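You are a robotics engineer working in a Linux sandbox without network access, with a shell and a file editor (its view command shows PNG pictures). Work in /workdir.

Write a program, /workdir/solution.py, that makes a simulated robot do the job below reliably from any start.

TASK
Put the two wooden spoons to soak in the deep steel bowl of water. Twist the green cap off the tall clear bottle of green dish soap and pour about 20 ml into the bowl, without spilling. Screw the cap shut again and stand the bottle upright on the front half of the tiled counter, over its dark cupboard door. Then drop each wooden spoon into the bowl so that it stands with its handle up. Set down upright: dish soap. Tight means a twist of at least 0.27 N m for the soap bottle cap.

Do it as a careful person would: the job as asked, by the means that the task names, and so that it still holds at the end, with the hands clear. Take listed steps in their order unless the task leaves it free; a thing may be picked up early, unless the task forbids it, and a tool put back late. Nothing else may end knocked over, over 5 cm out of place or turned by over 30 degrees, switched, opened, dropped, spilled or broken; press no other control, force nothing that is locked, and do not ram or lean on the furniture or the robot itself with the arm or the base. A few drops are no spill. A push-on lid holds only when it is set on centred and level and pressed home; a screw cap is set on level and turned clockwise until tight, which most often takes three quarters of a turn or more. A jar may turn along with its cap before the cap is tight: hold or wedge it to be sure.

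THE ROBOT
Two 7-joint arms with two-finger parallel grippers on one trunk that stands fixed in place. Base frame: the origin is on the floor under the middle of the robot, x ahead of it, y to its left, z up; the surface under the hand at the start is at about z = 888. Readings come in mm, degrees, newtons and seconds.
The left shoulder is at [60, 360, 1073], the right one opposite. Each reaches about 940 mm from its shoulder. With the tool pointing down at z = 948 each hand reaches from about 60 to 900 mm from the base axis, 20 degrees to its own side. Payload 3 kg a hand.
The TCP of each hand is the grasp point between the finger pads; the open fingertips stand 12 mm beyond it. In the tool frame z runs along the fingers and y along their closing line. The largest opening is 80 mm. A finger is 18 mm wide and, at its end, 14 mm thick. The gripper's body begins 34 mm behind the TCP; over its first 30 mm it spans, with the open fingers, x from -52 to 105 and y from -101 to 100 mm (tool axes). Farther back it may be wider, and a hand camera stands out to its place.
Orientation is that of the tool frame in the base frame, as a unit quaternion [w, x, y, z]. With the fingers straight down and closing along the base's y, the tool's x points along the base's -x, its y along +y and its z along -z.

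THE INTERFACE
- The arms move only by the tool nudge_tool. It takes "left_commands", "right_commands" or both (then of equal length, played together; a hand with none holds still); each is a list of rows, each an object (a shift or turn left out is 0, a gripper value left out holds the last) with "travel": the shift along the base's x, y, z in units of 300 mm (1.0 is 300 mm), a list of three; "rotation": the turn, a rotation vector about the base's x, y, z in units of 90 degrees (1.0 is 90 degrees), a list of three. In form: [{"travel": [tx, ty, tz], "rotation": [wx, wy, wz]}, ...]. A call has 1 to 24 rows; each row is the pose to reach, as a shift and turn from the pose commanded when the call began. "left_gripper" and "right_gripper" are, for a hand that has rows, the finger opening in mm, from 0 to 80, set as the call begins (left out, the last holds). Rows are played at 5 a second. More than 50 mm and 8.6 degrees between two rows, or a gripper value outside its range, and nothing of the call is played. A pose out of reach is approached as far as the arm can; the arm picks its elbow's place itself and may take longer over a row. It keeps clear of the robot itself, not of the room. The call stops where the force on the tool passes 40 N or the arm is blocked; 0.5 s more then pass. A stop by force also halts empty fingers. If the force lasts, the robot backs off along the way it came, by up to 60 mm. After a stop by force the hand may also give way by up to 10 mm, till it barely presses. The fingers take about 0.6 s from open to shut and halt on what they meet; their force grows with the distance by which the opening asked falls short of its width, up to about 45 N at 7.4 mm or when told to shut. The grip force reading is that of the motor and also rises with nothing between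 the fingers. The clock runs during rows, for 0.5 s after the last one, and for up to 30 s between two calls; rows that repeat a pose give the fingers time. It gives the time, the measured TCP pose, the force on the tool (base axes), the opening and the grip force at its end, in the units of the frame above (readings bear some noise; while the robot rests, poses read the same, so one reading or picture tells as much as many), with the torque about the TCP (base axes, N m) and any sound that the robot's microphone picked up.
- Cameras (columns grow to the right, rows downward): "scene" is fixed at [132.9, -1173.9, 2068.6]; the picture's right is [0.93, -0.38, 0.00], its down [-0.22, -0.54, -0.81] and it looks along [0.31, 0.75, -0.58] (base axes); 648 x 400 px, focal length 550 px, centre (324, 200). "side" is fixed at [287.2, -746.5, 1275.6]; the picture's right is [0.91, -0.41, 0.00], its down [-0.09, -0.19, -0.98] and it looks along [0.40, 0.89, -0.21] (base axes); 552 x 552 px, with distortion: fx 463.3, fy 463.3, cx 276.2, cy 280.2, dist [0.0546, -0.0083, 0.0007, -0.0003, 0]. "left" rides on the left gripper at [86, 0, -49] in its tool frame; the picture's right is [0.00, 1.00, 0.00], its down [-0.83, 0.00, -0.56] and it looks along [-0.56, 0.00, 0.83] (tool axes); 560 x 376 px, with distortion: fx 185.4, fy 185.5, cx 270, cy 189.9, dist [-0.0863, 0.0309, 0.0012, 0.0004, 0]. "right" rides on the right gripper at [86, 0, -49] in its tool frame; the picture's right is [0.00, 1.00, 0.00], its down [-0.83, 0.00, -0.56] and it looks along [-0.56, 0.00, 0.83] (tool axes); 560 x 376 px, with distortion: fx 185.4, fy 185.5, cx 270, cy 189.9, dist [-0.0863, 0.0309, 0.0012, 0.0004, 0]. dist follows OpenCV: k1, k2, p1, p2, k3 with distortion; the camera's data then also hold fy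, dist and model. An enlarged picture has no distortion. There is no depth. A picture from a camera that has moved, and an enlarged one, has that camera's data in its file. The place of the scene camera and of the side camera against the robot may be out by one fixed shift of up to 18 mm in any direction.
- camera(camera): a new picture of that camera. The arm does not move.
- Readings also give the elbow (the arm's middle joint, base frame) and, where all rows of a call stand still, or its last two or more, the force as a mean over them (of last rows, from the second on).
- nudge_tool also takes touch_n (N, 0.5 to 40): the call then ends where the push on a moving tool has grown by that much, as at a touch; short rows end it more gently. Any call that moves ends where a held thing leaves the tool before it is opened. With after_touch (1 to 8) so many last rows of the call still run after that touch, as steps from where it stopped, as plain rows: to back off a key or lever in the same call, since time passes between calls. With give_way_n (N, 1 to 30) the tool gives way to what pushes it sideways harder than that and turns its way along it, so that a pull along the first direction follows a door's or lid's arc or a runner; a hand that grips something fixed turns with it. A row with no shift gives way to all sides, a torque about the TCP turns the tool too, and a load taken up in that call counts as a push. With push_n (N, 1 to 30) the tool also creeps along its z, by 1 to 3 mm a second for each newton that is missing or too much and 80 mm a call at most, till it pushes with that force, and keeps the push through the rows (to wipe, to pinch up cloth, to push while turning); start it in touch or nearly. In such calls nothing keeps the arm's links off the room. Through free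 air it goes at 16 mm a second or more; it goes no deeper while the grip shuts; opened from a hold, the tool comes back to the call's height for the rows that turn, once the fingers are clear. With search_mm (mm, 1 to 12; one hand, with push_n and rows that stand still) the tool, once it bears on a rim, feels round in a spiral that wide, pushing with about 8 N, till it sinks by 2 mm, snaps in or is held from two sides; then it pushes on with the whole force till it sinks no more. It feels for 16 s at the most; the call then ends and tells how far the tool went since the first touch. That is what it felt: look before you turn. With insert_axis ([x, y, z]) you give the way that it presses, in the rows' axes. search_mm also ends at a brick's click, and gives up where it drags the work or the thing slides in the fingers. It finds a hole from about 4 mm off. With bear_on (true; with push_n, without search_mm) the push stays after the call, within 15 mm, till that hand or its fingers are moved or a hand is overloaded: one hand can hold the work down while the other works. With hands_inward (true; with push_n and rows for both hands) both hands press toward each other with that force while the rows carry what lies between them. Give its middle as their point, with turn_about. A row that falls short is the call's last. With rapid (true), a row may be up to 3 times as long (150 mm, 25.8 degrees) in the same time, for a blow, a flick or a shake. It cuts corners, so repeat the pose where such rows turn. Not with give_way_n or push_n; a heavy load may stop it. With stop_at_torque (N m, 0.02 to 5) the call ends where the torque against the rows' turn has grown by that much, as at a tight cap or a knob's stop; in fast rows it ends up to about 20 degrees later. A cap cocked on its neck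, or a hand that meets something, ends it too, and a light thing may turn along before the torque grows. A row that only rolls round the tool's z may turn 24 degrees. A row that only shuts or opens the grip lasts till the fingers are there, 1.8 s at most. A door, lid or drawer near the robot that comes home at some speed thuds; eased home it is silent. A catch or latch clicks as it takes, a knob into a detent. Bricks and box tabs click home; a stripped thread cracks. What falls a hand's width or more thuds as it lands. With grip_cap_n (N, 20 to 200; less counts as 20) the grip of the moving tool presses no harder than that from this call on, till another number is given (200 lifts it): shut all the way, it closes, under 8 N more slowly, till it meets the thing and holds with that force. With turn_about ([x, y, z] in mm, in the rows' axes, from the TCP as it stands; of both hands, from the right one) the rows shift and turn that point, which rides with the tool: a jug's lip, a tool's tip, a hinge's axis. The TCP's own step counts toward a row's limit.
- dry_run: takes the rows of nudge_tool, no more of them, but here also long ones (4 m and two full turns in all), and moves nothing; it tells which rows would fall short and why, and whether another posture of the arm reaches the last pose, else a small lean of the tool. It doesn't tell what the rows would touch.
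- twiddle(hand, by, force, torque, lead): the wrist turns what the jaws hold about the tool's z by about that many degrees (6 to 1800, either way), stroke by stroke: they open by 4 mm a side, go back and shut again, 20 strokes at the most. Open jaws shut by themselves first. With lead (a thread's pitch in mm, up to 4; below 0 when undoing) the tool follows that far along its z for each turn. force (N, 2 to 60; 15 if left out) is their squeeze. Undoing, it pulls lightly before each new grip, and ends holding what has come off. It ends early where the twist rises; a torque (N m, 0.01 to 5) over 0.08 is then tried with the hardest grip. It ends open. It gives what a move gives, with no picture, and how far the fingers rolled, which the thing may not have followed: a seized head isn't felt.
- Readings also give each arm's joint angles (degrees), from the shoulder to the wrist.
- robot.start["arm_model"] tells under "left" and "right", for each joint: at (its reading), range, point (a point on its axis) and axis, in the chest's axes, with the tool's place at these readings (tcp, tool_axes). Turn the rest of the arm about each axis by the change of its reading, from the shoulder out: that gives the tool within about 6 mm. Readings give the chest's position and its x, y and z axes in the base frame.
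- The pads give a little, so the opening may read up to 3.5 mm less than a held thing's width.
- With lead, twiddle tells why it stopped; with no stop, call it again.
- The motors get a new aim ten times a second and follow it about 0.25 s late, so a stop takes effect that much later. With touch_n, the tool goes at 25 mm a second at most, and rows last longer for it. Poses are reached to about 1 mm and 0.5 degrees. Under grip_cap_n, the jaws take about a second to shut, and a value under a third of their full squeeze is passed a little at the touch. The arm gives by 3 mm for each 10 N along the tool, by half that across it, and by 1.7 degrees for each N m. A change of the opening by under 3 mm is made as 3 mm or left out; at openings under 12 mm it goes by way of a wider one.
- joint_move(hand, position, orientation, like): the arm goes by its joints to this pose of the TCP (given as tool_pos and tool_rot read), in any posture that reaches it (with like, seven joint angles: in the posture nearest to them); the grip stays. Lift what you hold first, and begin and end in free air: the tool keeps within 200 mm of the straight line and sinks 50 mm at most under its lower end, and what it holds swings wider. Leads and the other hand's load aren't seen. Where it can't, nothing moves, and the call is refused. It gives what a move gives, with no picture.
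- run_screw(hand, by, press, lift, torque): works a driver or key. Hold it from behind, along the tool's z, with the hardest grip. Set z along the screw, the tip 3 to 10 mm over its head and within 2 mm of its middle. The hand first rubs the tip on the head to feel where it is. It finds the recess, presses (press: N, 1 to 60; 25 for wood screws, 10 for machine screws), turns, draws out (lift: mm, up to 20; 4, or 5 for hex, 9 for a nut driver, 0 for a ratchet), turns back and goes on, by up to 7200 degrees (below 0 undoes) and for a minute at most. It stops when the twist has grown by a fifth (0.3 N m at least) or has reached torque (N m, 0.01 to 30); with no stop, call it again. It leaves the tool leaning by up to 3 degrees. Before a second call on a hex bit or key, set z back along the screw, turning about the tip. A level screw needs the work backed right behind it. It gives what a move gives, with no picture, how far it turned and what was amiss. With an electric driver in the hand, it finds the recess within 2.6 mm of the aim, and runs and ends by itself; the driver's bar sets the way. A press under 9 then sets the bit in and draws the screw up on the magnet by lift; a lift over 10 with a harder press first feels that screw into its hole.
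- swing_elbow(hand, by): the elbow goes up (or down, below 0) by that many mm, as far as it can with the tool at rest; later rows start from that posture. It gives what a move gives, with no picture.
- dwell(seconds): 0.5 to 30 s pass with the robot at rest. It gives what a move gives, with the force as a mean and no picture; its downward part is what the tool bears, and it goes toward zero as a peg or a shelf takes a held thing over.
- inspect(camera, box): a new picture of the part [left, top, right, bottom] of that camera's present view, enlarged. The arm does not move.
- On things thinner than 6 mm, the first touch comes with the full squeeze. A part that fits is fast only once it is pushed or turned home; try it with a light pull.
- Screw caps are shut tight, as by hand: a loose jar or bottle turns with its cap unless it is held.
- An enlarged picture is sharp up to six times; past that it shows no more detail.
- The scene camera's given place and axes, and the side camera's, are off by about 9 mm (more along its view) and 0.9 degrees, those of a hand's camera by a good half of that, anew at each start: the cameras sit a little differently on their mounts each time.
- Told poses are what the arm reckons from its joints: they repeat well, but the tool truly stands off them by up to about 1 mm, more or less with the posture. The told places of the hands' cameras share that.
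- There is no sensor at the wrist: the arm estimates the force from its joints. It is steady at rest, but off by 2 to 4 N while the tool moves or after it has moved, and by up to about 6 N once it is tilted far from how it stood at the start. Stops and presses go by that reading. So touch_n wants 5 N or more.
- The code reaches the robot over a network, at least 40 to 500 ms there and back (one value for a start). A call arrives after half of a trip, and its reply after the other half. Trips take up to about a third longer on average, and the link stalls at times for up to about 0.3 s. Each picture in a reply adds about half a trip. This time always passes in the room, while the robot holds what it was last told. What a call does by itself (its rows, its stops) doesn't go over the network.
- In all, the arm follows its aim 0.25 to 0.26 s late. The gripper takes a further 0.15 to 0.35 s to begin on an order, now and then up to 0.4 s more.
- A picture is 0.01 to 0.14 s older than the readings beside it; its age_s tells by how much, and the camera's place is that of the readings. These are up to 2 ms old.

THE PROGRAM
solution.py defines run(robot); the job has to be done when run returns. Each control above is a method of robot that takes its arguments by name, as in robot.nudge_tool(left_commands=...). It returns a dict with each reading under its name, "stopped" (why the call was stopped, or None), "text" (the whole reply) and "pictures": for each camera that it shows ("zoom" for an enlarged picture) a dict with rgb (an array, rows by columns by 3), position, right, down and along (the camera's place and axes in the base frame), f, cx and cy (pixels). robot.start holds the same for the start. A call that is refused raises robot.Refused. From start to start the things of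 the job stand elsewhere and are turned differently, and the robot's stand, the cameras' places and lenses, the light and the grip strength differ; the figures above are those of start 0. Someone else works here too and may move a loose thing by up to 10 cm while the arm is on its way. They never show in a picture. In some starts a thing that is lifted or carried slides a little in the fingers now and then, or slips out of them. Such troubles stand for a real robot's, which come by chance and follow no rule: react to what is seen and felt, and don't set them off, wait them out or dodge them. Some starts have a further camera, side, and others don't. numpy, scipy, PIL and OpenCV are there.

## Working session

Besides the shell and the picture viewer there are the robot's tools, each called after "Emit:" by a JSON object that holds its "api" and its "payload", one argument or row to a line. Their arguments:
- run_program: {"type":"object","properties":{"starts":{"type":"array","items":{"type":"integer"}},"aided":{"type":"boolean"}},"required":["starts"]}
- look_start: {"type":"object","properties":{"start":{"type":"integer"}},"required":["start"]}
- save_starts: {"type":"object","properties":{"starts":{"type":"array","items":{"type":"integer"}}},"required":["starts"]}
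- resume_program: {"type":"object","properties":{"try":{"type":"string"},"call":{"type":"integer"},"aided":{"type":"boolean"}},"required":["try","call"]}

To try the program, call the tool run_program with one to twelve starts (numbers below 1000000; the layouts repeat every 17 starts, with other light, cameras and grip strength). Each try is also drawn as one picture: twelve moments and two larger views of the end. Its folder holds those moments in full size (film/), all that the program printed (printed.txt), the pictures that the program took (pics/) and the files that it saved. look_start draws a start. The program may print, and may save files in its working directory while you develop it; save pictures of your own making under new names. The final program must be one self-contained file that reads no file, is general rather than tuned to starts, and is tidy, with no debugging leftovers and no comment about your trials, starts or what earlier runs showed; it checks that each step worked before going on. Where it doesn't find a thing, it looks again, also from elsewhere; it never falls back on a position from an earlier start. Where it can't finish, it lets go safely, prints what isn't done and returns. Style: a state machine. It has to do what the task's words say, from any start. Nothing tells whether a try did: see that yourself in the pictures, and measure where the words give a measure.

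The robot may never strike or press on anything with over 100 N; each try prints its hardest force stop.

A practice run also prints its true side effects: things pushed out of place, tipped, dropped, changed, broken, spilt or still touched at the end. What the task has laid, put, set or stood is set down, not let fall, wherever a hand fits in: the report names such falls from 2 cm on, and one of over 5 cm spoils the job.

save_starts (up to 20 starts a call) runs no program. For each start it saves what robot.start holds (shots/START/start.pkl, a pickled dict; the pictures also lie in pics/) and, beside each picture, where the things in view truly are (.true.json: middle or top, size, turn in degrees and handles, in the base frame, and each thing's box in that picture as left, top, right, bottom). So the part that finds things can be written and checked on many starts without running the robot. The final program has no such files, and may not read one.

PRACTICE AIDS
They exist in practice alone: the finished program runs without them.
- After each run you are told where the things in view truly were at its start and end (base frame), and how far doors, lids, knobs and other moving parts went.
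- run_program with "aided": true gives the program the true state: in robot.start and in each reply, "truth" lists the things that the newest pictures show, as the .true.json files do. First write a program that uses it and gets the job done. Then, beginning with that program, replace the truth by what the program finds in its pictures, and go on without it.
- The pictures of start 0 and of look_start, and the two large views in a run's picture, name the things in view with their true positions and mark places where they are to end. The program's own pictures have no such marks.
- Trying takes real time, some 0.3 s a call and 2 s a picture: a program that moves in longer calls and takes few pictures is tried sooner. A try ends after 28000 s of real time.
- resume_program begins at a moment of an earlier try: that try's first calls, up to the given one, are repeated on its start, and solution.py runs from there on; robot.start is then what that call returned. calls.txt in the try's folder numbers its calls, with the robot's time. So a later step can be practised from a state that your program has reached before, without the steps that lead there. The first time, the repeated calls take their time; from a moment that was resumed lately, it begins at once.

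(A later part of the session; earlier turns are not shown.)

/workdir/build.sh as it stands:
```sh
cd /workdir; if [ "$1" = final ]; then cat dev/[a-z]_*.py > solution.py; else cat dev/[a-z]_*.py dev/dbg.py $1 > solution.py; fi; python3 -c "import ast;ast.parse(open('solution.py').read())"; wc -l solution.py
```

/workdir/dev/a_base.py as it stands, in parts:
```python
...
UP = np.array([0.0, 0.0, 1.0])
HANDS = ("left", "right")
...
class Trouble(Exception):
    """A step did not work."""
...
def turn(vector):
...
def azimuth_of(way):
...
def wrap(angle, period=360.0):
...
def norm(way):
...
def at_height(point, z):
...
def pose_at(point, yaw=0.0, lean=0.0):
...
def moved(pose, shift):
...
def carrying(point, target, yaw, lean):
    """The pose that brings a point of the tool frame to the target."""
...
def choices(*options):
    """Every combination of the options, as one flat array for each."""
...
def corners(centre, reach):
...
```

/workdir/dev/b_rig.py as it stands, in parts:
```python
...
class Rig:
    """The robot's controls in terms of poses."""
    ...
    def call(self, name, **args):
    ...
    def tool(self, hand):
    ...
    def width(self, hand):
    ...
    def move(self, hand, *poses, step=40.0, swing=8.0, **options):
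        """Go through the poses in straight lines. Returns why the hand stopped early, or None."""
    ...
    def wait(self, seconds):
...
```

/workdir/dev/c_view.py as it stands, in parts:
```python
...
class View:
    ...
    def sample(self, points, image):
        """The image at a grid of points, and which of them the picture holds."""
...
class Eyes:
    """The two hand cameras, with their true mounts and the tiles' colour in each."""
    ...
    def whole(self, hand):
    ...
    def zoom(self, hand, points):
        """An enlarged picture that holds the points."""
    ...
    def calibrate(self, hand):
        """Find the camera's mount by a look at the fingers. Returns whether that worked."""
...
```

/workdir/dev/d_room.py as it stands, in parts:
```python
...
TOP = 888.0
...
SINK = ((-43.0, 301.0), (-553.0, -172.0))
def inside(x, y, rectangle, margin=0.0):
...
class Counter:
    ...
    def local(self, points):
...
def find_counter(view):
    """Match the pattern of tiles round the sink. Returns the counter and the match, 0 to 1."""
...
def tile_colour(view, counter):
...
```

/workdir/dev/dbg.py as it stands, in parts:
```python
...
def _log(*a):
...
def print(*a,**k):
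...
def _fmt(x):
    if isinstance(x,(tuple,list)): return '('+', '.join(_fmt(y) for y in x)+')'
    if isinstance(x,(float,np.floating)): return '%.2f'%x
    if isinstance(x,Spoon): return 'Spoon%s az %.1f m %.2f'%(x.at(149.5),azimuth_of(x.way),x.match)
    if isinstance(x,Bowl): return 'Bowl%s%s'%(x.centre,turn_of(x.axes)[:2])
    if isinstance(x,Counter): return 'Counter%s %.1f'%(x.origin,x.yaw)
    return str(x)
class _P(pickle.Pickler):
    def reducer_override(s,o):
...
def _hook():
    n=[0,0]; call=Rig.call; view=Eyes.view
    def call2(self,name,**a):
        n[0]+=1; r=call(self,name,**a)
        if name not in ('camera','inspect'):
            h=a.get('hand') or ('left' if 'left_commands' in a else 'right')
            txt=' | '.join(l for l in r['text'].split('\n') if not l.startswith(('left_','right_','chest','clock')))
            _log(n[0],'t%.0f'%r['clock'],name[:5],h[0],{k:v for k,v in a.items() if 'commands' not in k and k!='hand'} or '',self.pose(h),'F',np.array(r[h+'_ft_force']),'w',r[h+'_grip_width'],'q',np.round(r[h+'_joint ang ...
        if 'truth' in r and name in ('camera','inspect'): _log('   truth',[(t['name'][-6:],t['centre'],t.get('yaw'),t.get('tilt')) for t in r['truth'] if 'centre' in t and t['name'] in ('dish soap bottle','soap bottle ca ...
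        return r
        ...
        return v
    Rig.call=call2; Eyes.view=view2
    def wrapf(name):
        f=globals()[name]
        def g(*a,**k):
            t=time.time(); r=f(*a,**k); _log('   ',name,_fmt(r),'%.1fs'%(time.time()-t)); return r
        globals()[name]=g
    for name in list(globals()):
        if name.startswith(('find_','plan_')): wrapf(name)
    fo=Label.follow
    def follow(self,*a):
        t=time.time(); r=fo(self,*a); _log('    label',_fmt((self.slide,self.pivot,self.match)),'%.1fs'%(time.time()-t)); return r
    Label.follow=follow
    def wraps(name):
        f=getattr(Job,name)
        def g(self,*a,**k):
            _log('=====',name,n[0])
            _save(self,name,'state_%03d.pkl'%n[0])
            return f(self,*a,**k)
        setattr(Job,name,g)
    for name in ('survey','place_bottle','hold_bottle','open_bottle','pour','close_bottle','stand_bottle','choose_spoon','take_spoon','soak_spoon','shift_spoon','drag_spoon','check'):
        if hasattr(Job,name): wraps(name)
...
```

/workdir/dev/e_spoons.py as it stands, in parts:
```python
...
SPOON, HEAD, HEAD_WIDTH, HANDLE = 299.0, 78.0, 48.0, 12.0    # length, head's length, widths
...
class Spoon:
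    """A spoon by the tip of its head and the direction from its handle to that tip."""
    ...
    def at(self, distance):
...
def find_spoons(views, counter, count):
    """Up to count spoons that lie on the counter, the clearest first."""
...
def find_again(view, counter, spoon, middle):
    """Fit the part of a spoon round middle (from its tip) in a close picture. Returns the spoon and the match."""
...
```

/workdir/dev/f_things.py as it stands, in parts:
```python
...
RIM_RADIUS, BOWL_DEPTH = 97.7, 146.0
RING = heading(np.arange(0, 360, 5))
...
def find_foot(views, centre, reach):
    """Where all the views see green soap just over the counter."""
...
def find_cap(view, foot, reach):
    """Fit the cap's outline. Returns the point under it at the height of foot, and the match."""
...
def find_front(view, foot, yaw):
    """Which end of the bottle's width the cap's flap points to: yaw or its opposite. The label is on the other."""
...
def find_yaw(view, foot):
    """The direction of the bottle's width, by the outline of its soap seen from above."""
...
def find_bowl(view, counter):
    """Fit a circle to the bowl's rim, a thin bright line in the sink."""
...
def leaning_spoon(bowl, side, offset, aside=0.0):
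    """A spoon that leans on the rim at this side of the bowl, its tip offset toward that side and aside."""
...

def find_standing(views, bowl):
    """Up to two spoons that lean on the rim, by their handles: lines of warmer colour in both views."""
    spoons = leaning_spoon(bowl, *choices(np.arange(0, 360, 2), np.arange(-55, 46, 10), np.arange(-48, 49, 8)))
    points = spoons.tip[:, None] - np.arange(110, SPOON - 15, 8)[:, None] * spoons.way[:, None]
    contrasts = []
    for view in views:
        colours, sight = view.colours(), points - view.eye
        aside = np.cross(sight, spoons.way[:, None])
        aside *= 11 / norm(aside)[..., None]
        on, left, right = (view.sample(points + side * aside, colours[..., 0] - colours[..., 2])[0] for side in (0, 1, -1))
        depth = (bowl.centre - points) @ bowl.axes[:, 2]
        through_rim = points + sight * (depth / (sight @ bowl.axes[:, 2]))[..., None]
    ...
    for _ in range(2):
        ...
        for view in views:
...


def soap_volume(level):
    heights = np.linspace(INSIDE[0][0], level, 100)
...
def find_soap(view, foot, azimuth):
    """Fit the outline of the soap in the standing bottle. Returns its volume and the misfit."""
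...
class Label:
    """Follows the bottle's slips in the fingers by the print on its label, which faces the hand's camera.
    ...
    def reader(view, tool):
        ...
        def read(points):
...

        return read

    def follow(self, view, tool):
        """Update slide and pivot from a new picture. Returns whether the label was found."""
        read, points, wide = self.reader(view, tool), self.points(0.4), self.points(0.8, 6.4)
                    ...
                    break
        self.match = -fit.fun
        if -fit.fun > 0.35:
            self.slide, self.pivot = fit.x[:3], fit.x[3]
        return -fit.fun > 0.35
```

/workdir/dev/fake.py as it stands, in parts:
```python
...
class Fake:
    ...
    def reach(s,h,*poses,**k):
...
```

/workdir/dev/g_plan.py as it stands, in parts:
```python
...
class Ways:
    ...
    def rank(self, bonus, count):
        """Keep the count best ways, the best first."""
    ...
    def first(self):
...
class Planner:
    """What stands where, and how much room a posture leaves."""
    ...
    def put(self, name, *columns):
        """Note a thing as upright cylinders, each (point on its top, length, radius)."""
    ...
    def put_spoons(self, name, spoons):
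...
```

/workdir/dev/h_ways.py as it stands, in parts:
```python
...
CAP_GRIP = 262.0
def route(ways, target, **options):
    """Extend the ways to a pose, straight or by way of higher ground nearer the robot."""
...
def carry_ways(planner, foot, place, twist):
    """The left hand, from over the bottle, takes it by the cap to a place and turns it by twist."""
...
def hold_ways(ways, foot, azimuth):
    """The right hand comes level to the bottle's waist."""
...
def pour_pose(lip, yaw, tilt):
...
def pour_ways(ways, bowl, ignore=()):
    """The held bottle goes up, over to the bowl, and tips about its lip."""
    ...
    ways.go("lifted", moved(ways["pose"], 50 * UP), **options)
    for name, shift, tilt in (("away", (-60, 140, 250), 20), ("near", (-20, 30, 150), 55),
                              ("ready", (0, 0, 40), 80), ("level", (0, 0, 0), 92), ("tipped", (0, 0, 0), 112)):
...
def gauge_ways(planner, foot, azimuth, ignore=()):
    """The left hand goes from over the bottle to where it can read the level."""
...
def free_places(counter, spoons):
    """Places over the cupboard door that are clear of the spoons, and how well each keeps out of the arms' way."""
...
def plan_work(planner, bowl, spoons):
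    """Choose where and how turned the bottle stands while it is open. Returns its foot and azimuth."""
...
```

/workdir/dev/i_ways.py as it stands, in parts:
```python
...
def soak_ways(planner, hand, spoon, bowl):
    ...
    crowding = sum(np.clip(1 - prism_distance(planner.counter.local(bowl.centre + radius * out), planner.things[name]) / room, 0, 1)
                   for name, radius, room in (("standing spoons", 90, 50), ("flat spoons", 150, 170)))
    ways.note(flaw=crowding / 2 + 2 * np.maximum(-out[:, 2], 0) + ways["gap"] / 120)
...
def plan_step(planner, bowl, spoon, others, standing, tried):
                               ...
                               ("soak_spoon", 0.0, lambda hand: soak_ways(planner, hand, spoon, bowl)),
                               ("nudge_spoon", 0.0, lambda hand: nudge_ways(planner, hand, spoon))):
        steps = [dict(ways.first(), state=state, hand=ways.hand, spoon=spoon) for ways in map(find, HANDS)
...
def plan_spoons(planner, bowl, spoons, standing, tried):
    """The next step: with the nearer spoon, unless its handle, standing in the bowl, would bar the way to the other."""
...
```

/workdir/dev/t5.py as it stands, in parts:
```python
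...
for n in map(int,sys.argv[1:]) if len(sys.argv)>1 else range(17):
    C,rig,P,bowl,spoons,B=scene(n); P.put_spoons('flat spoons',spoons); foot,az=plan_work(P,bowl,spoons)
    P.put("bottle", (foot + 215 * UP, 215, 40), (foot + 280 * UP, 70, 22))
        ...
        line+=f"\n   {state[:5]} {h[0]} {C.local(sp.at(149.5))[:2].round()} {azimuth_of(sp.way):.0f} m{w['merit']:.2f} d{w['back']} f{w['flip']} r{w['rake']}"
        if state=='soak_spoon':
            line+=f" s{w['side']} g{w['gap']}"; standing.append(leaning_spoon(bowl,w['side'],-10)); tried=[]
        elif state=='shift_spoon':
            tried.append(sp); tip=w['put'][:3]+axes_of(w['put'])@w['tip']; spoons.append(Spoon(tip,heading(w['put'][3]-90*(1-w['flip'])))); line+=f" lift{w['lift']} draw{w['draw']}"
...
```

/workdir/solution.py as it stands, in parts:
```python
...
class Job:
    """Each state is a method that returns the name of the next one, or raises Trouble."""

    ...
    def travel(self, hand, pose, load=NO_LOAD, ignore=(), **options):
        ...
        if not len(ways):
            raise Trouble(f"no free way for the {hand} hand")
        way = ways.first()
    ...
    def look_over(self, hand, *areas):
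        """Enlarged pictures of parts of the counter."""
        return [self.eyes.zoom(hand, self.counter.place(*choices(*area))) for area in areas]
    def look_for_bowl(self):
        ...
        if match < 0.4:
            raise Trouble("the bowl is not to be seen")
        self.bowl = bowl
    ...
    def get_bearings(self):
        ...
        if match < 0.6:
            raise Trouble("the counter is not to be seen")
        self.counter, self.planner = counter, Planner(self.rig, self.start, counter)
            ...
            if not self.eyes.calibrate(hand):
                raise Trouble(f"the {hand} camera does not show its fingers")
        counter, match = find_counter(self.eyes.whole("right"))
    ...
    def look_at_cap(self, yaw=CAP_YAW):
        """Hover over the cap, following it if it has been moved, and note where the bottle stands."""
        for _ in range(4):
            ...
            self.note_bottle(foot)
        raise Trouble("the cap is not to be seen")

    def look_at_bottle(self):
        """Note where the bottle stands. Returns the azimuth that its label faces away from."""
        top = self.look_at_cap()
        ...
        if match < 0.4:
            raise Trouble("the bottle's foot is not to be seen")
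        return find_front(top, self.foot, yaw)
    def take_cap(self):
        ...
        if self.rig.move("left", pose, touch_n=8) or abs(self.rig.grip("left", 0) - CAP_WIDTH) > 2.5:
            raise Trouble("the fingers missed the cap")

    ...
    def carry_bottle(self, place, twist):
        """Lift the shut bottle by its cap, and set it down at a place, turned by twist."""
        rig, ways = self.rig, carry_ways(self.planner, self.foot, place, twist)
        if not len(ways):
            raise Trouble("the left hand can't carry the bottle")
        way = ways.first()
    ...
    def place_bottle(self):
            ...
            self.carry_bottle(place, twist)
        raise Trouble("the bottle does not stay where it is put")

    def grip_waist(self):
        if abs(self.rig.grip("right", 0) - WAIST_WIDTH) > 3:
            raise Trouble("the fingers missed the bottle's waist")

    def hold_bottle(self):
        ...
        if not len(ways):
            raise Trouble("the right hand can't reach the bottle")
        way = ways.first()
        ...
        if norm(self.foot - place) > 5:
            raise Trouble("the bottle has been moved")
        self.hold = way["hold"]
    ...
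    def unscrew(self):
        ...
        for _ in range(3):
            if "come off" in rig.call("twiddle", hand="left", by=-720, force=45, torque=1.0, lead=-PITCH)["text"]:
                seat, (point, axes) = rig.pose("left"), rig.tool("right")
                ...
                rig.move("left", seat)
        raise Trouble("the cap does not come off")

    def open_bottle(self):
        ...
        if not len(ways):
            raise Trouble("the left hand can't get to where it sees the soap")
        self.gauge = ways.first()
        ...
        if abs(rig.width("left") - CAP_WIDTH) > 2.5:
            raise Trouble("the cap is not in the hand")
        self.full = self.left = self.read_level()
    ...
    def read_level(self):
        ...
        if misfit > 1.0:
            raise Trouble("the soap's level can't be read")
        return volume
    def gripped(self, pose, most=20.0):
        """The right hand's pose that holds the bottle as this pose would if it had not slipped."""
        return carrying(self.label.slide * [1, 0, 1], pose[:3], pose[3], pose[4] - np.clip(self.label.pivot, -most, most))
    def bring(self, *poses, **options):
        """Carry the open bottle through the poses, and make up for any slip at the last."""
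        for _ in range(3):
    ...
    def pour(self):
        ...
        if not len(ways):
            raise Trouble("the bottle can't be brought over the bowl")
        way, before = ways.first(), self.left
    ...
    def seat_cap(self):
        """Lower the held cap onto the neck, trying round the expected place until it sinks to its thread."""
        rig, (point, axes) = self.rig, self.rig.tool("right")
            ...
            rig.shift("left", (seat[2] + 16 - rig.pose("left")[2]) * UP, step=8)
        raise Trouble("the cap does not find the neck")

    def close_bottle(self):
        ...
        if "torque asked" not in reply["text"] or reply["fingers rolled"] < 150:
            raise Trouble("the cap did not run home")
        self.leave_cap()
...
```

```bash
cd /workdir && sed -n '/===== close_bottle/,$p' runs/023_start2/log.txt | cut -c1-300 | head -70; cat runs/023_start2/printed.txt | tail -20
```

```text
===== close_bottle 144
145 t310 nudge l  [ 652.1  248.  1210.    84.6   -0.1] F [2.2 2.7 1. ] w 30.7 q [8, 8, 3, 88, 0, 84, 96] 
146 t311 nudge l  [ 650.3  248.7 1169.7   84.9    0.1] F [1.4 1.2 0.7] w 30.7 q [8, 7, 3, 95, 0, 78, 96] 
147 t314 nudge l {'touch_n': 6} [ 650.6  248.6 1153.8   85.4   -0.1] F [ 2.  -0.8  0.2] w 30.7 q [8, 7, 3, 97, 0, 76, 96] left joints allow a turn about the tool's z of: [300.0, -20.0] | stopped in row 7 (left hand): the force on the tool changed by as much as was asked; the commanded pose now lies 
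148 t331 twidd l {'by': 720, 'force': 45, 'torque': 0.6, 'lead': 3.3} [ 651.   248.5 1150.8  227.3    0.1] F [ 0.7  1.6 -0.5] w 47.5 q [-1, 7, 12, 98, -2, 75, -121] fingers rolled: 235.0 | strokes: 3 | stopped: the twist at the wrist rose to the torque asked for
149 t333 nudge l {'left_gripper': 70.0} [ 651.   248.6 1150.8  227.3    0.1] F [ 0.5  1.7 -0.7] w 70.5 q [-1, 7, 12, 98, -2, 75, -121] 
150 t335 nudge l  [ 650.5  248.8 1220.8  227.3    0.1] F [-0.2  1.8 -0.2] w 70.5 q [-1, 8, 12, 87, -2, 86, -121] 
===== stand_bottle 150
151 t337 nudge r {'right_gripper': 80.0} [651.6 240.2 988.2 -88.6 -90. ] F [-0.3  1.1  0.3] w 79.9 q [18, 56, 28, 73, 94, 50, 46] 
152 t339 nudge r  [654.6 139.6 987.5 -88.6 -90. ] F [-3.1  2.2  0.8] w 79.9 q [7, 46, 29, 90, 94, 58, 42] 
153 t343 nudge l  [ 650.2  248.6 1225.7  315.1   -0.2] F [ 2.6  1.6 -0.2] w 70.5 q [3, 8, 8, 86, -1, 86, -33] 
   truth [('bottle', [651.0, 248.0, 1019.0], 90.0, 0), (' spoon', [564.0, -214.0, 896.0], -90.0, 0), (' spoon', [907.0, 56.0, 896.0], 175.0, 0), ('le cap', [651.0, 248.0, 1148.0], 127.0, 0)]
154 v154_l_look_at_cap
    find_cap ([650.4 250.3 888. ], 0.93) 0.0s
===== choose_spoon 154
155 t348 nudge r  [ 618.5 -244.7 1238.6   -0.     0.1] F [0.1 0.  2.1] w 79.9 q [0, 2, 12, 91, -1, 86, 12] 
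156 t349 nudge r  [ 618.3 -244.6 1237.7   -0.2    0.2] F [ 0.  -0.2  2.5] w 79.9 q [0, 2, 12, 92, -1, 86, 12] 
157 t352 nudge l  [ 620.3   65.5 1237.6  360.1    0.1] F [ 1.6 -0.2 -0.1] w 70.5 q [18, 15, 13, 74, -4, 91, 30] 
   truth [('bottle', [651.0, 248.0, 1019.0], 90.0, 0), (' spoon', [564.0, -214.0, 896.0], -90.0, 0), (' spoon', [907.0, 56.0, 896.0], 175.0, 0), ('le cap', [651.0, 248.0, 1148.0], 127.0, 0)]
158 v158_r_look_for_bowl
    find_bowl (Bowl[ 776.3 -227.9  910.8][ 8.3 -4.2], 0.78) 0.4s
   truth [('bottle', [651.0, 248.0, 1019.0], 90.0, 0), (' spoon', [564.0, -214.0, 896.0], -90.0, 0), (' spoon', [907.0, 56.0, 896.0], 175.0, 0), ('le cap', [651.0, 248.0, 1148.0], 127.0, 0)]
159 v159_l_look_over
   truth [('bottle', [651.0, 248.0, 1019.0], 90.0, 0), (' spoon', [564.0, -214.0, 896.0], -90.0, 0), (' spoon', [907.0, 56.0, 896.0], 175.0, 0), ('le cap', [651.0, 248.0, 1148.0], 127.0, 0)]
160 v160_l_look_over
   truth [('bottle', [651.0, 248.0, 1019.0], 90.0, 0), (' spoon', [564.0, -214.0, 896.0], -90.0, 0), (' spoon', [907.0, 56.0, 896.0], 175.0, 0), ('le cap', [651.0, 248.0, 1148.0], 127.0, 0)]
161 v161_r_look_over
   truth [('bottle', [651.0, 248.0, 1019.0], 90.0, 0), (' spoon', [564.0, -214.0, 896.0], -90.0, 0), (' spoon', [907.0, 56.0, 896.0], 175.0, 0), ('le cap', [651.0, 248.0, 1148.0], 127.0, 0)]
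162 v162_r_look_over
    find_spoons (Spoon[907.7  56.1 894. ] az 174.6 m 0.72, Spoon[ 565.4 -210.6  894. ] az -90.7 m 0.70) 1.3s
163 t360 nudge l  [ 329.9  399.8 1300.1  360.1   -0. ] F [1.2 0.7 0.3] w 70.5 q [5, -48, -7, 125, -5, 102, -1] 
164 t364 nudge r  [ 329.7 -449.6 1299.5    0.    -0.1] F [1.6 0.5 1.7] w 79.9 q [-8, -46, -6, 124, -4, 101, -12] 
===== take_spoon 164
165 t370 nudge r {'right_gripper': 45.0} [ 567.3  -85.2 1015.1   89.3  -35.8] F [ 0.2 -1.3  3. ] w 44.9 q [22, 22, 18, 98, -33, 88, -40] 
   truth [('bottle', [651.0, 248.0, 1019.0], 90.0, 0), (' spoon', [564.0, -214.0, 896.0], -90.0, 0), (' spoon', [907.0, 56.0, 896.0], 175.0, 0), ('le cap', [651.0, 248.0, 1148.0], 127.0, 0)]
166 v166_r_take_spoon
    find_handle (Spoon[ 563.3 -216.6  894. ] az -90.7 m 1.00, 0.86) 0.5s
167 t373 nudge r  [564.3 -91.7 926.2  89.3 -35.8] F [ 1.6 -2.4  2.6] w 44.9 q [22, 28, 17, 103, -35, 79, -35] 
168 t375 nudge r {'touch_n': 6} [565.5 -90.8 904.9  89.3 -36.1] F [ 1.  -3.4  3.4] w 44.9 q [22, 30, 16, 103, -37, 77, -33] 
169 t377 nudge r {'right_gripper': 0.0} [565.5 -90.9 904.9  89.3 -36.1] F [ 1.1 -3.3  3.5] w 11.2 q [22, 30, 16, 103, -37, 77, -33] 
170 t378 nudge r  [566.1 -84.1 990.9  89.4 -36. ] F [-0.2 -0.6  2.2] w 0.0 q [22, 24, 18, 99, -34, 86, -38] right joints allow a turn about the tool's z of: [160.0, -180.0] | stopped in row 5 (right hand): the held thing left the tool; the commanded pose is now the measured one
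poured 114 4 30.705590604713265 3.805881066696699
poured 114 8 26.899709538016566 -1.1134527435644053
Traceback (most recent call last):
  File "solution.py", line 1307, in run
    Job(robot).work_through("get_bearings")
    ~~~~~~~~~~~~~~~~~~~~~~~^^^^^^^^^^^^^^^^
  File "solution.py", line 1303, in work_through
    state = getattr(self, state)()
  File "solution.py", line 1379, in g
    return f(self,*a,**k)
  File "solution.py", line 1283, in take_spoon
    rig.reach(hand, way["lifted"], way["raised"], step=25)
    ~~~~~~~~~^^^^^^^^^^^^^^^^^^^^^^^^^^^^^^^^^^^^^^^^^^^^^
  File "solution.py", line 147, in reach
    raise Trouble(f"the {hand} hand did not arrive ({stopped or 'out of reach'})")
<run_path>.Trouble: the right hand did not arrive (stopped in row 5 (right hand): the held thing left the tool; the commanded pose is now the measured one)
```

```bash
cd /workdir && cp dev/j_job.py dev/old/j_job_v1.py && cat > dev/j_job.py <<'EOF'


# ---------------------------------------------------------------- the job

DOSE, SHORTFALL = 20.0, 2.5          # the soap to pour, and by how much it may fall short
CAP_WIDTH, WAIST_WIDTH, PITCH = 30.4, 38.6, 3.3
CAP_YAW = -45.0                      # the left hand's yaw over the bottle
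GOAL = ((-95.0, 95.0), (-105.0, 125.0))    # where the bottle's axis stands well over the cupboard door
DIP, KEPT = 110.0, 26.0              # the bottle's tilt in a dip, and the soap that stays in it at that tilt
FLOW, FLOW_PER_ROW = 0.06, 0.14      # the rest decays by this in the dip itself, and for each row that it is held
VIEWPOINTS = np.array([(0, 0, 0), (45, 45, 0), (-35, -45, 25), (40, -40, 30)], float)    # shifts for a new look

# After trouble in a state: the state that tries again, and the one that follows when patience has run out.
PATIENCE = 4
REMEDIES = {
    "get_bearings": ("get_bearings", "report"),
    "survey": ("survey", "park_hands"),
    "place_bottle": ("free_hands", "free_hands"),
    "hold_bottle": ("free_hands", "free_hands"),
    "open_bottle": ("open_bottle", "free_hands"),
    "gauge_soap": ("gauge_soap", "close_bottle"),
    "pour": ("bring_back", "bring_back"),
    "bring_back": ("bring_back", "free_hands"),
    "close_bottle": ("open_bottle", "free_hands"),
    "stand_bottle": ("free_hands", "free_hands"),
    "choose_spoon": ("survey", "park_hands"),
    "soak_spoon": ("free_hands", "free_hands"),
    "shift_spoon": ("free_hands", "free_hands"),
    "nudge_spoon": ("free_hands", "free_hands"),
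    "free_hands": ("free_hands", "report"),
    "park_hands": ("report", "report"),
}


class Job:
    """Each state is a method that returns the name of the next one, or raises Trouble."""

    def __init__(self, robot):
        self.start, self.rig = robot.start, Rig(robot)
        self.eyes = Eyes(self.rig)
        self.troubles, self.given_up = dict.fromkeys(REMEDIES, 0), False
        self.counter = self.planner = self.bowl = self.foot = None
        self.work = self.hold = self.label = self.neck = self.gauge = self.step = None
        self.way_back = {}    # for a hand that holds something: poses that lead to where it can set it down
        self.full = self.left = self.expected = None
        self.dips, self.steeper, self.shut = 0, 0.0, True
        self.spoons, self.standing, self.tried = [], [], []
        self.steps = self.released = 0

    def work_through(self, state):
        while state:
            try:
                state = getattr(self, state)()
            except (Trouble, self.rig.robot.Refused) as trouble:
                print(f"{state.replace('_', ' ')}: {trouble}")
                self.troubles[state] += 1
                worn_out = self.troubles[state] > PATIENCE
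                self.given_up |= worn_out
                state = REMEDIES[state][worn_out]

    def poured(self):
        return self.full - self.left if self.dips else 0.0

    def dosed(self):
        return self.poured() > DOSE - SHORTFALL

    def bottle_stands(self):
        return self.foot is not None and inside(*self.counter.local(self.foot)[:2], GOAL)

    # ------------------------------------------------------------ moving and looking about

    def travel(self, hand, pose, ignore=()):
        ways = self.planner.ways(hand)
        route(ways, pose, ignore=ignore)
        if not len(ways):
            raise Trouble(f"no free way for the {hand} hand")
        way = ways.first()
        self.rig.reach(hand, way["up"], way["over"], way["end"])

    def park(self, hand):
        x = min(330, self.counter.origin[0] - 130)
        self.travel(hand, pose_at([x, 400 if hand == "left" else -450, 1300]))

    def viewpoint(self, *states):
        """A shift that differs after each trouble in these states."""
        return VIEWPOINTS[sum(self.troubles[state] for state in states) % len(VIEWPOINTS)]

    def lookout(self, hand):
        shift = self.viewpoint("get_bearings", "survey", "choose_spoon")
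        return pose_at(self.counter.place(-60, -90 if hand == "left" else -400, 350) + shift)

    def look_over(self, hand, *areas):
        """Enlarged pictures of parts of the counter."""
        return [self.eyes.zoom(hand, self.counter.place(*choices(*area))) for area in areas]

    def sink_view(self):
        return self.eyes.zoom("right", corners(self.counter.place(*np.mean(SINK, 1), 70), [160, 180, 70]))

    def note_bowl(self, bowl):
        self.bowl = bowl
        self.planner.put("bowl", (bowl.centre + 15 * UP, 100, RIM_RADIUS + 5))

    def note_bottle(self, foot):
        self.foot = foot
        self.planner.put("bottle", (foot + 215 * UP, 215, 40), (foot + 280 * UP, 70, 22))

    def rest_of_way_back(self, hand):
        way = self.way_back[hand]
        return way[np.argmin(norm(np.array(way)[:, :3] - self.rig.pose(hand)[:3])):]

    def let_go(self, hand, width, back):
        """Open the fingers and draw them back along their length."""
        self.way_back.pop(hand, None)
        self.rig.grip(hand, width)
        self.rig.shift(hand, -back * self.rig.tool(hand)[1][:, 2], step=15)

    def get_bearings(self):
        if self.troubles["get_bearings"]:
            self.rig.move("right", pose_at([480, -250, 1330] + 2 * self.viewpoint("get_bearings")))
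        counter, match = find_counter(self.eyes.whole("right"))
        if match < 0.6:
            raise Trouble("the counter is not to be seen")
        self.counter, self.planner = counter, Planner(self.rig, self.start, counter)
        for hand in ("right", "left"):
            self.travel(hand, self.lookout(hand))
            if not self.eyes.calibrate(hand):
                raise Trouble(f"the {hand} camera does not show its fingers")
        counter, match = find_counter(self.eyes.whole("right"))
        if match > 0.6:
            self.counter = self.planner.counter = counter
        return "survey"

    def survey(self):
        """See where everything is now, and go on with the first step that is not done."""
        for hand in ("right", "left"):
            self.travel(hand, self.lookout(hand))
        views = [self.eyes.whole(hand) for hand in HANDS]
        for hand, view in zip(HANDS, views):
            view.tiles = self.eyes.tiles[hand] = tile_colour(view, self.counter)
        foot = find_foot(views, self.counter.origin, 220)
        if foot is None:
            raise Trouble("the soap bottle is not to be seen standing")
        self.note_bottle(foot)
        view = self.sink_view()
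        bowl, match = find_bowl(view, self.counter)
        if match < 0.4:
            raise Trouble("the bowl is not to be seen")
        self.note_bowl(bowl)
        self.standing = find_standing(view, bowl, min(self.released, 2))
        self.spoons = []
        if len(self.standing) < 2:
            views = self.look_over("left", ((-150, 130), (-260, 170)), ((100, 415), (-340, 130)))
            views += self.look_over("right", ((-150, 60), (-645, -160)), ((50, 415), (-645, -120)))
            self.spoons = find_spoons(views, self.counter, 2 - len(self.standing))
        self.planner.put_spoons("flat spoons", self.spoons)
        self.planner.put_spoons("standing spoons", self.standing)
        if not self.dosed():
            self.work = plan_work(self.planner, self.bowl, self.spoons)
            return "place_bottle"
        if not self.bottle_stands():
            return "stand_bottle"
        return "choose_spoon" if len(self.standing) < 2 else "park_hands"

    # ------------------------------------------------------------ the shut bottle

    def look_at_cap(self, yaw=CAP_YAW):
        """Hover over the cap, following it if it has been moved, and note where the bottle stands."""
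        for _ in range(4):
            self.travel("left", pose_at(self.foot + (CAP_GRIP + 75) * UP, yaw), ignore=("bottle",))
            view = self.eyes.zoom("left", corners(self.foot + CAP_GRIP * UP, [34, 34, 10]))
            foot, match = find_cap(view, self.foot, 20)
            if match > 0.6 and norm(foot - self.foot) < 12:
                self.note_bottle(foot)
                return view
            if match <= 0.6:
                foot, match = find_cap(self.eyes.whole("left"), self.foot, 130)
            if match < 0.25:
                break
            self.note_bottle(foot)
        raise Trouble("the cap is not to be seen")

    def look_at_bottle(self):
        """Note where the bottle stands. Returns the azimuth that its label faces away from."""
        top = self.look_at_cap()
        yaw, match = find_yaw(self.eyes.zoom("left", corners(self.foot + 10 * UP, [58, 58, 10])), self.foot)
        if match < 0.4:
            raise Trouble("the bottle's foot is not to be seen")
        return find_front(top, self.foot, yaw)

    def holds_cap(self):
        return "left" in self.way_back and abs(self.rig.width("left") - CAP_WIDTH) < 2.5

    def take_cap(self):
        rig, pose = self.rig, pose_at(self.foot + CAP_GRIP * UP, self.rig.pose("left")[3])
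        rig.reach("left", moved(pose, 30 * UP), left_gripper=70.0, step=15)
        if not rig.move("left", pose, touch_n=8):
            rig.grip("left", 0)
            self.way_back["left"] = [moved(pose, 28 * UP), pose]
        if not self.holds_cap():
            self.let_go("left", 70, 70)
            raise Trouble("the fingers missed the cap")

    def carry_bottle(self, place, twist):
        """Lift the shut bottle by its cap, and set it down at a place, turned by twist."""
        rig, ways = self.rig, carry_ways(self.planner, self.foot, place, twist)
        if not len(ways):
            raise Trouble("the left hand can't carry the bottle")
        way = ways.first()
        if abs(way["grip"][3] - rig.pose("left")[3]) > 3:
            self.look_at_cap(way["grip"][3])
        self.take_cap()
        start = rig.pose("left")
        path = np.linspace(self.foot, place, 12)
        spoons = [spoon.at(np.linspace(0, SPOON, 30)) for spoon in self.spoons]
        lift = 28 if spoons and spatial.distance.cdist(path, np.concatenate(spoons)).min() < 70 else 12
        end = pose_at(place + CAP_GRIP * UP, start[3] + twist)
        rig.reach("left", moved(start, lift * UP), step=8)
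        rig.reach("left", moved(end, lift * UP), step=15, swing=7)
        rig.move("left", moved(end, -1 * UP), step=3, touch_n=6)
        self.note_bottle(place)
        self.let_go("left", 70, 70)

    def place_bottle(self):
        place, azimuth = self.work
        for _ in range(5):
            twist = wrap(azimuth - self.look_at_bottle())
            if norm(self.foot - place) < 10 and abs(twist) < 5:
                self.work = (self.foot, azimuth - twist)
                return "hold_bottle"
            self.carry_bottle(place, twist)
        raise Trouble("the bottle does not stay where it is put")

    def grip_waist(self):
        if abs(self.rig.grip("right", 0) - WAIST_WIDTH) > 3:
            raise Trouble("the fingers missed the bottle's waist")
        self.way_back["right"] = [self.hold]

    def hold_bottle(self):
        rig, (place, azimuth) = self.rig, self.work
        ways = self.planner.ways("right")
        hold_ways(ways, place[None], [azimuth])
        if not len(ways):
            raise Trouble("the right hand can't reach the bottle")
        way = ways.first()
        self.hold, self.label = way["hold"], None
        for name in ("high", "before"):
            rig.reach("right", way[name], right_gripper=80.0)
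            self.look_at_cap()
            if norm(self.foot - place) > 5:
                raise Trouble("the bottle has been moved")
        rig.reach("right", self.hold, step=15)
        self.grip_waist()
        return "open_bottle"

    def stand_bottle(self):
        places = free_places(self.counter, self.spoons)[0]
        if not len(places):
            raise Trouble("there is no room for the bottle over the cupboard door")
        self.look_at_cap()
        self.carry_bottle(places[np.argmin(norm(places - self.work[0]))], 0.0)
        self.look_at_cap()
        return "survey"

    # ------------------------------------------------------------ the open bottle

    def label_view(self):
        point, axes = self.rig.tool("right")
        return self.eyes.zoom("right", point + Label.points(8.0, 8.0).reshape(-1, 3) @ axes.T), (point, axes)

    def unscrew(self):
        """Take the gripped cap off. The first time, note where the right hand has the neck and the label."""
        rig, self.shut = self.rig, False
        for _ in range(3):
            if "come off" in rig.call("twiddle", hand="left", by=-720, force=45, torque=1.0, lead=-PITCH)["text"]:
                seat, (point, axes) = rig.pose("left"), rig.tool("right")
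                if self.label is None:
                    self.neck = pose_at((at_height(seat, TOP + CAP_GRIP + PITCH) - point) @ axes, seat[3])
                    self.label = Label(*self.label_view())
                if not rig.shift("left", 20 * UP, touch_n=9):
                    return
                rig.move("left", seat)
        self.let_go("left", 70, 70)
        raise Trouble("the cap does not come off")

    def open_bottle(self):
        rig = self.rig
        if not self.holds_cap():
            self.look_at_cap()
            self.take_cap()
            self.unscrew()
        ways = gauge_ways(self.planner, *self.work, ignore=("bottle",))
        if not len(ways):
            raise Trouble("the left hand can't get to where it sees the soap")
        self.gauge = way = ways.first()
        self.way_back["left"] = [way["above"], way["aside"], way["gauge"], pose_at(at_height(way["gauge"], TOP + 12), way["yaw"])]
        rig.reach("left", way["above"], way["aside"], way["gauge"], step=30)
        if not self.holds_cap():
            raise Trouble("the cap is not in the hand")
        return "close_bottle" if self.dosed() else "gauge_soap"

    def read_level(self):
        """The soap in the standing bottle: as first seen if that is what was expected, else by several looks."""
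        (foot, azimuth), volumes = self.work, []
        for rise in (0, 20, 40):
            self.rig.reach("left", moved(self.gauge["gauge"], (rise + 15 * self.troubles["gauge_soap"]) * UP))
            self.rig.wait(1.5)
            volume, misfit = find_soap(self.eyes.zoom("left", corners(foot + 12 * UP, [52, 52, 22])), foot, azimuth)
            if misfit < 1.0:
                if self.expected is not None and abs(volume - self.expected) < 2:
                    return volume
                volumes.append(volume)
        if not volumes:
            raise Trouble("the soap's level can't be read")
        return float(np.median(volumes))

    def gauge_soap(self):
        before, self.left = self.left, self.read_level()
        if not self.dips:
            self.full = self.left
        elif before - self.left < 0.3 * (before - self.expected):
            self.steeper += 3
        self.given_up |= self.dips > 6 and not self.dosed()
        return "close_bottle" if self.dosed() or self.given_up else "pour"

    def gripped(self, pose, most=20.0):
        """The right hand's pose that holds the bottle as this pose would if it had not slipped."""
        return carrying(self.label.slide * [1, 0, 1], pose[:3], pose[3], pose[4] - np.clip(self.label.pivot, -most, most))

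    def bring(self, *poses, step=30):
        """Carry the open bottle through the poses, and make up for any slip at the last."""
        for _ in range(3):
            self.rig.reach("right", *map(self.gripped, poses), step=step, swing=6)
            if abs(self.rig.width("right") - WAIST_WIDTH) > 15:
                raise Trouble("the bottle is not in the hand")
            poses, pivot = poses[-1:], self.label.pivot
            self.label.follow(*self.label_view())
            if abs(self.label.pivot - pivot) < 0.5:
                return

    def pour(self):
        """Dip the bottle's mouth over the bowl, for as long as the missing soap takes to run out."""
        rig, ways = self.rig, self.planner.ways("right")
        pour_ways(ways, self.bowl)
        ways.rank(-abs(ways["aim"] - 90) / 100, 1)
        if not len(ways):
            raise Trouble("the bottle can't be brought over the bowl")
        way = ways.first()
        self.way_back["right"] = [way["near"], way["away"], way["lifted"], self.hold]
        rig.reach("right", *map(self.gripped, (way["lifted"], way["away"], way["near"])), step=30, swing=6)
        bowl, match = find_bowl(self.sink_view(), self.counter)
        if match > 0.45 and norm((bowl.centre - self.bowl.centre)[:2]) > 25:
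            way["lip"] = way["lip"] + at_height(bowl.centre - self.bowl.centre, 0)
            self.note_bowl(bowl)
        ready, level, tipped = (pour_pose(way["lip"] + rise * UP, way["yaw"], tilt)
                                for rise, tilt in ((40, 80), (0, 92), (0, DIP + self.steeper)))
        self.bring(ready)
        loose = max(self.left - KEPT, 1.0)
        decay = -np.log(max(1 - (DOSE - self.poured()) / loose, 0.25))
        rows = max(int((decay - FLOW) / FLOW_PER_ROW + 0.3), 0)
        self.expected = self.left - loose * (1 - np.exp(-FLOW - FLOW_PER_ROW * rows))
        self.dips += 1
        rig.reach("right", *map(self.gripped, [level, *[tipped] * (1 + rows), level, ready]), step=30, swing=6.2 + self.steeper / 3)
        return "bring_back"

    def bring_back(self):
        """Set the open bottle down where it stood, and grip it anew if it has slipped."""
        rig = self.rig
        self.bring(*self.rest_of_way_back("right")[:-1], moved(self.hold, 25 * UP))
        rig.move("right", self.gripped(moved(self.hold, -1 * UP), 6), touch_n=6, step=4)
        self.way_back["right"] = [self.hold]
        self.label.follow(*self.label_view())
        if abs(self.label.pivot) > 1.2 or norm(self.label.slide) > 1.8:
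            rig.grip("right", 50)
            rig.reach("right", self.hold, step=3, swing=2)
            self.grip_waist()
            self.label.slide, self.label.pivot = np.zeros(3), 0.0
            self.label.follow(*self.label_view())
        return "gauge_soap"

    def seat_cap(self):
        """Lower the held cap onto the neck, trying round the expected place until it sinks to its thread."""
        rig, (point, axes) = self.rig, self.rig.tool("right")
        neck = point + axes @ (turn([0, -self.label.pivot, 0]) @ self.neck[:3] + self.label.slide * [1, 0, 1])
        yaw = rig.pose("left")[3]
        seat = pose_at(at_height(neck, TOP + CAP_GRIP + PITCH), yaw + wrap(self.neck[3] - yaw))
        for shift in (np.zeros(3), *RING[::12] * 3.3, *RING[3::6] * 6.2):
            rig.reach("left", moved(seat, shift + 16 * UP), step=15)
            rig.move("left", moved(seat, shift - 4 * UP), touch_n=6, step=4)
            if -3 < rig.pose("left")[2] - seat[2] < 4:
                return
            rig.shift("left", (seat[2] + 16 - rig.pose("left")[2]) * UP, step=8)
        raise Trouble("the cap does not find the neck")

    def close_bottle(self):
        rig = self.rig
        rig.reach("left", self.gauge["aside"], self.gauge["above"], step=30)
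        if not self.holds_cap():
            raise Trouble("the cap is not in the hand")
        self.seat_cap()
        reply = rig.call("twiddle", hand="left", by=720, force=45, torque=0.6, lead=PITCH)
        self.let_go("left", 70, 70)
        if "torque asked" not in reply["text"] or reply["fingers rolled"] < 150:
            raise Trouble("the cap did not run home")
        self.shut = True
        self.let_go("right", 80, 100)
        return "stand_bottle" if self.dosed() else "park_hands"

    # ------------------------------------------------------------ the spoons

    def choose_spoon(self):
        if not self.spoons:
            raise Trouble("a spoon is not to be seen")
        self.steps += 1
        if self.steps > 14:
            raise Trouble("the spoons don't get into the bowl")
        for hand in HANDS:
            self.park(hand)
        self.step = plan_spoons(self.planner, self.bowl, self.spoons, self.standing, self.tried)
        return self.step["state"]

    def reach_spoon(self, width):
        """Hover over the chosen spoon, check its place, and lower the fingers to the counter there."""
        rig, step = self.rig, self.step
        hand, spoon, back = step["hand"], step["spoon"], step["back"]
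        rig.reach(hand, step["up"], step["over"], step["end"], **{hand + "_gripper": width})
        middle = np.clip(back, 80, SPOON - 45)
        found, match = find_again(self.eyes.zoom(hand, corners(spoon.at(middle), [120, 120, 0])), self.counter, spoon, middle)
        if match < 0.45:
            raise Trouble("the spoon is no longer where it lay")
        grip = moved(step["grip"], found.at(back) - spoon.at(back))
        grip[3] += wrap(azimuth_of(found.way) - azimuth_of(spoon.way))
        rig.reach(hand, moved(grip, 25 * UP), step=25)
        rig.move(hand, moved(grip, -1 * UP), touch_n=8, step=5)
        if rig.pose(hand)[2] > grip[2] + 5:
            raise Trouble("the fingers met something above the counter")
        return grip

    def check_spoon_held(self):
        if not 8 < self.rig.width(self.step["hand"]) < 17:
            raise Trouble("the spoon is not in the fingers")

    def take_spoon(self, *names):
        """Grip the chosen spoon, and carry it through the poses of these names."""
        rig, step, hand = self.rig, self.step, self.step["hand"]
        grip = self.reach_spoon(45.0)
        rig.grip(hand, 0)
        self.check_spoon_held()
        lifted = pose_at(at_height(grip, step["lifted"][2]), *grip[3:])
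        self.way_back[hand] = [*(step[name] for name in reversed(names)), lifted, grip]
        rig.reach(hand, lifted, step=12)
        rig.reach(hand, *(step[name] for name in names), step=25, swing=7)
        self.check_spoon_held()

    def soak_spoon(self):
        rig, step, hand = self.rig, self.step, self.step["hand"]
        self.take_spoon("raised", "above")
        rig.reach(hand, moved(step["soak"], 30 * UP), step=15, touch_n=8)
        rig.move(hand, step["soak"], touch_n=6, step=6)
        self.released, self.tried = self.released + 1, []
        self.let_go(hand, 50, 70)
        return "survey"

    def shift_spoon(self):
        step, hand = self.step, self.step["hand"]
        self.tried.append(step["spoon"])
        self.take_spoon("drawn", "brought")
        self.rig.move(hand, step["put"], touch_n=6, step=8)
        self.let_go(hand, 40, 90)
        return "survey"

    def nudge_spoon(self):
        rig, step, hand = self.rig, self.step, self.step["hand"]
        start = self.reach_spoon(0.0)
        rig.reach(hand, moved(start, (step["drawn"] - step["grip"])[:3]), step=8)
        rig.reach(hand, step["clear"])
        return "survey"

    # ------------------------------------------------------------ letting go and ending

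    def free_hands(self):
        """Set down what the hands hold, and draw them back."""
        rig = self.rig
        for hand in HANDS:
            if hand in self.way_back and rig.width(hand) > 5:
                *poses, last = self.rest_of_way_back(hand)
                rig.move(hand, *poses, step=20, swing=6)
                rig.move(hand, last, touch_n=6, step=8)
            if rig.pose(hand)[2] < TOP + 320:
                self.let_go(hand, min(rig.width(hand) + 40, 80), 90)
        return "park_hands" if self.given_up else "survey"

    def park_hands(self):
        for hand in HANDS:
            self.park(hand)
        return "report"

    def report(self):
        undone = [step for step, done in (
            (f"pouring {DOSE:.0f} ml of soap", self.dosed()), ("screwing the cap shut", self.shut),
            ("standing the bottle over the cupboard door", self.bottle_stands()),
            ("standing both spoons in the bowl", len(self.standing) == 2)) if not done]
        print("Not done: " + "; ".join(undone) if undone else f"Done, with {self.poured():.0f} ml of soap.")


def run(robot):
    Job(robot).work_through("get_bearings")
EOF
python3 - <<'EOF'
import re
s=open('dev/f_things.py').read()
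a=s.index('def find_standing'); b=s.index('def soap_volume')
s=s[:a]+'''def find_standing(view, bowl, count):
    """Up to count spoons that lean on the rim, by their handles: lines of warmer colour that end as a spoon does."""
    spoons = leaning_spoon(bowl, *choices(np.arange(0, 360, 2), np.arange(-55, 46, 10), np.arange(-48, 49, 8)))
    distances = np.r_[np.arange(110, SPOON - 10, 8), SPOON + 15, SPOON + 25]
    points = spoons.tip[:, None] - distances[:, None] * spoons.way[:, None]
    colours, sight = view.colours(), points - view.eye
    aside = np.cross(sight, spoons.way[:, None])
    aside *= 11 / norm(aside)[..., None]
    on, left, right = (view.sample(points + side * aside, colours[..., 0] - colours[..., 2])[0] for side in (0, 1, -1))
    contrast = np.clip((on - np.maximum(left, right)) / 0.08, 0, 1) * np.sign(SPOON - distances)
    depth = (bowl.centre - points) @ bowl.axes[:, 2]
    through_rim = points + sight * (depth / (sight @ bowl.axes[:, 2]))[..., None]
    seen = (depth <= 0) | (norm(through_rim - bowl.centre) < RIM_RADIUS - 5)
    found = []
    for _ in range(count):
        matches = (contrast * seen).sum(1) / seen.sum(1)
        best = np.argmax(matches)
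        if matches[best] < 0.3:
            break
        found.append(Spoon(spoons.tip[best], spoons.way[best], matches[best]))
        normal = np.cross(spoons.tip[best] - view.eye, spoons.way[best])
        contrast = contrast * (abs(sight @ normal) / norm(normal) > 7)
    return found


'''+s[b:]
s=s.replace('''        """Update slide and pivot from a new picture. Returns whether the label was found."""''','''        """Update slide and pivot from a new picture, if it shows the label. Returns the match."""''')
s=s.replace('''        self.match = -fit.fun
''','').replace('''        return -fit.fun > 0.35
''','''        return -fit.fun
''')
open('dev/f_things.py','w').write(s)
s=open('dev/h_ways.py').read()
s=s.replace('''(("away", (-60, 140, 250), 20), ("near", (-20, 30, 150), 55),''','''(("away", (-100, 150, 250), 20), ("near", (-125, 30, 170), 50),''')
open('dev/h_ways.py','w').write(s)
s=open('dev/dbg.py').read()
s=s.replace("_fmt((self.slide,self.pivot,self.match))","_fmt((self.slide,self.pivot,r))")
s=s.replace("""    for name in ('survey','place_bottle','hold_bottle','open_bottle','pour','close_bottle','stand_bottle','choose_spoon','take_spoon','soak_spoon','shift_spoon','drag_spoon','check'):""","""    for name in list(REMEDIES)[1:]:""")
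a=s.index("        if 'truth' in r and name in"); b=s.index("        return r\n    def view2")
s=s[:a]+'''        if 'truth' in r:
            cur={}
            for t in r['truth']:
                if 'centre' in t and any(w in t['name'] for w in ('soap bottle','spoon','bowl')):
                    key=t['name'][-6:].strip(); v=([int(c) for c in t['centre']],int(t.get('yaw') or 0),int(t.get('tilt') or 0))
                    cur.setdefault(key,[]).append(v)
            ch=[(k,v) for k,vs in cur.items() for v in vs if v not in last.get(k,[])]
            last.update(cur)
            if ch: _log('   truth',*ch)
'''+s[b:]
s=s.replace("n=[0,0]; call","n=[0,0]; last={}; call")
s=s.replace("""    return str(x)
class _P""","""    if isinstance(x,dict): return ' '.join(f'{k}={_fmt(x[k])}' for k in ('state','hand','spoon','merit','back','flip','rake','side','gap','lift','draw','put') if k in x)
    return str(x)
class _P""")
s=s.replace("if name.startswith(('find_','plan_')): wrapf(name)","if name.startswith(('find_','plan_')) and name!='plan_step': wrapf(name)")
s=s.replace("return 'Spoon%s az %.1f m %.2f'%(x.at(149.5),azimuth_of(x.way),x.match)","return 'Spoon%s az %.0f p %.0f m %.2f'%(x.at(149.5),azimuth_of(x.way),np.degrees(np.arcsin(-x.way[2])),x.match)")
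open('dev/dbg.py','w').write(s)
EOF
sh build.sh; python3 dev/t5.py 0 3 6 2>&1 | tail -20; python3 - <<'EOF'
import json,glob
t=json.load(open(glob.glob('shots/0/pics/*right*.true.json')[0]))
for x in (t if isinstance(t,list) else t['things']): print({k:v for k,v in x.items() if k!='box'})
EOF
```

```text
1704 solution.py
L0 G[630. 200.] foot[30. 50.]
   soak_ r [-116. -168.] -91 m0.98 d255 f-1 r22 s60 g20
   shift l [237. -87.] -3 m0.54 d230 f-1 r0 lift55 draw0
   soak_ r [ -95. -240.] 90 m0.54 d230 f1 r0 s255 g20  10s
L3 G[680. 250.] foot[-30.  50.]
   soak_ r [ -84. -485.] 103 m1.00 d275 f-1 r12 s60 g20
   shift r [ 146. -128.] 1 m0.99 d275 f1 r15 lift55 draw0
   soak_ r [ -95. -330.] 90 m0.74 d275 f1 r0 s330 g50  12s
L6 G[430. 150.] foot[70. 50.]
   soak_ r [ -65. -356.] -79 m0.87 d255 f1 r12 s60 g20
   nudge r [ 353. -195.] -77 m0.08 d205 f1 r22
   soak_ l [ 309. -218.] -48 m0.50 d275 f1 r0 s300 g50  20s
{'name': 'dish soap bottle', 'centre': [631.0, 208.0, 1019.0], 'size': [82.0, 50.0, 262.0], 'yaw': 1.0, 'tilt': 0, 'foot_top_z': [888.0, 1150.0]}
{'name': 'mixer bowl', 'centre': [738.0, -188.0, 835.0], 'size': [237.0, 200.0, 150.0], 'yaw': -90.0, 'tilt': 8, 'foot_top_z': [742.0, 929.0], 'handles': [[737.0, -302.0, 845.0]]}
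{'name': 'tiled counter', 'top': [630.0, 200.0, 888.0], 'size': [300.0, 240.0], 'yaw': -90.0}
{'name': 'wooden spoon', 'centre': [514.0, 32.0, 896.0], 'size': [299.0, 48.0, 16.0], 'yaw': -91.0, 'tilt': 0, 'foot_top_z': [888.0, 904.0], 'handles': [[516.0, 91.0, 894.0]]}
{'name': 'wooden spoon', 'centre': [867.0, 113.0, 896.0], 'size': [299.0, 48.0, 16.0], 'yaw': -3.0, 'tilt': 0, 'foot_top_z': [888.0, 904.0], 'handles': [[808.0, 117.0, 894.0]]}
{'name': 'soap bottle cap', 'centre': [631.0, 208.0, 1148.0], 'size': [32.0, 31.0, 17.0], 'yaw': 1.0, 'tilt': 0, 'foot_top_z': [1140.0, 1157.0]}
```

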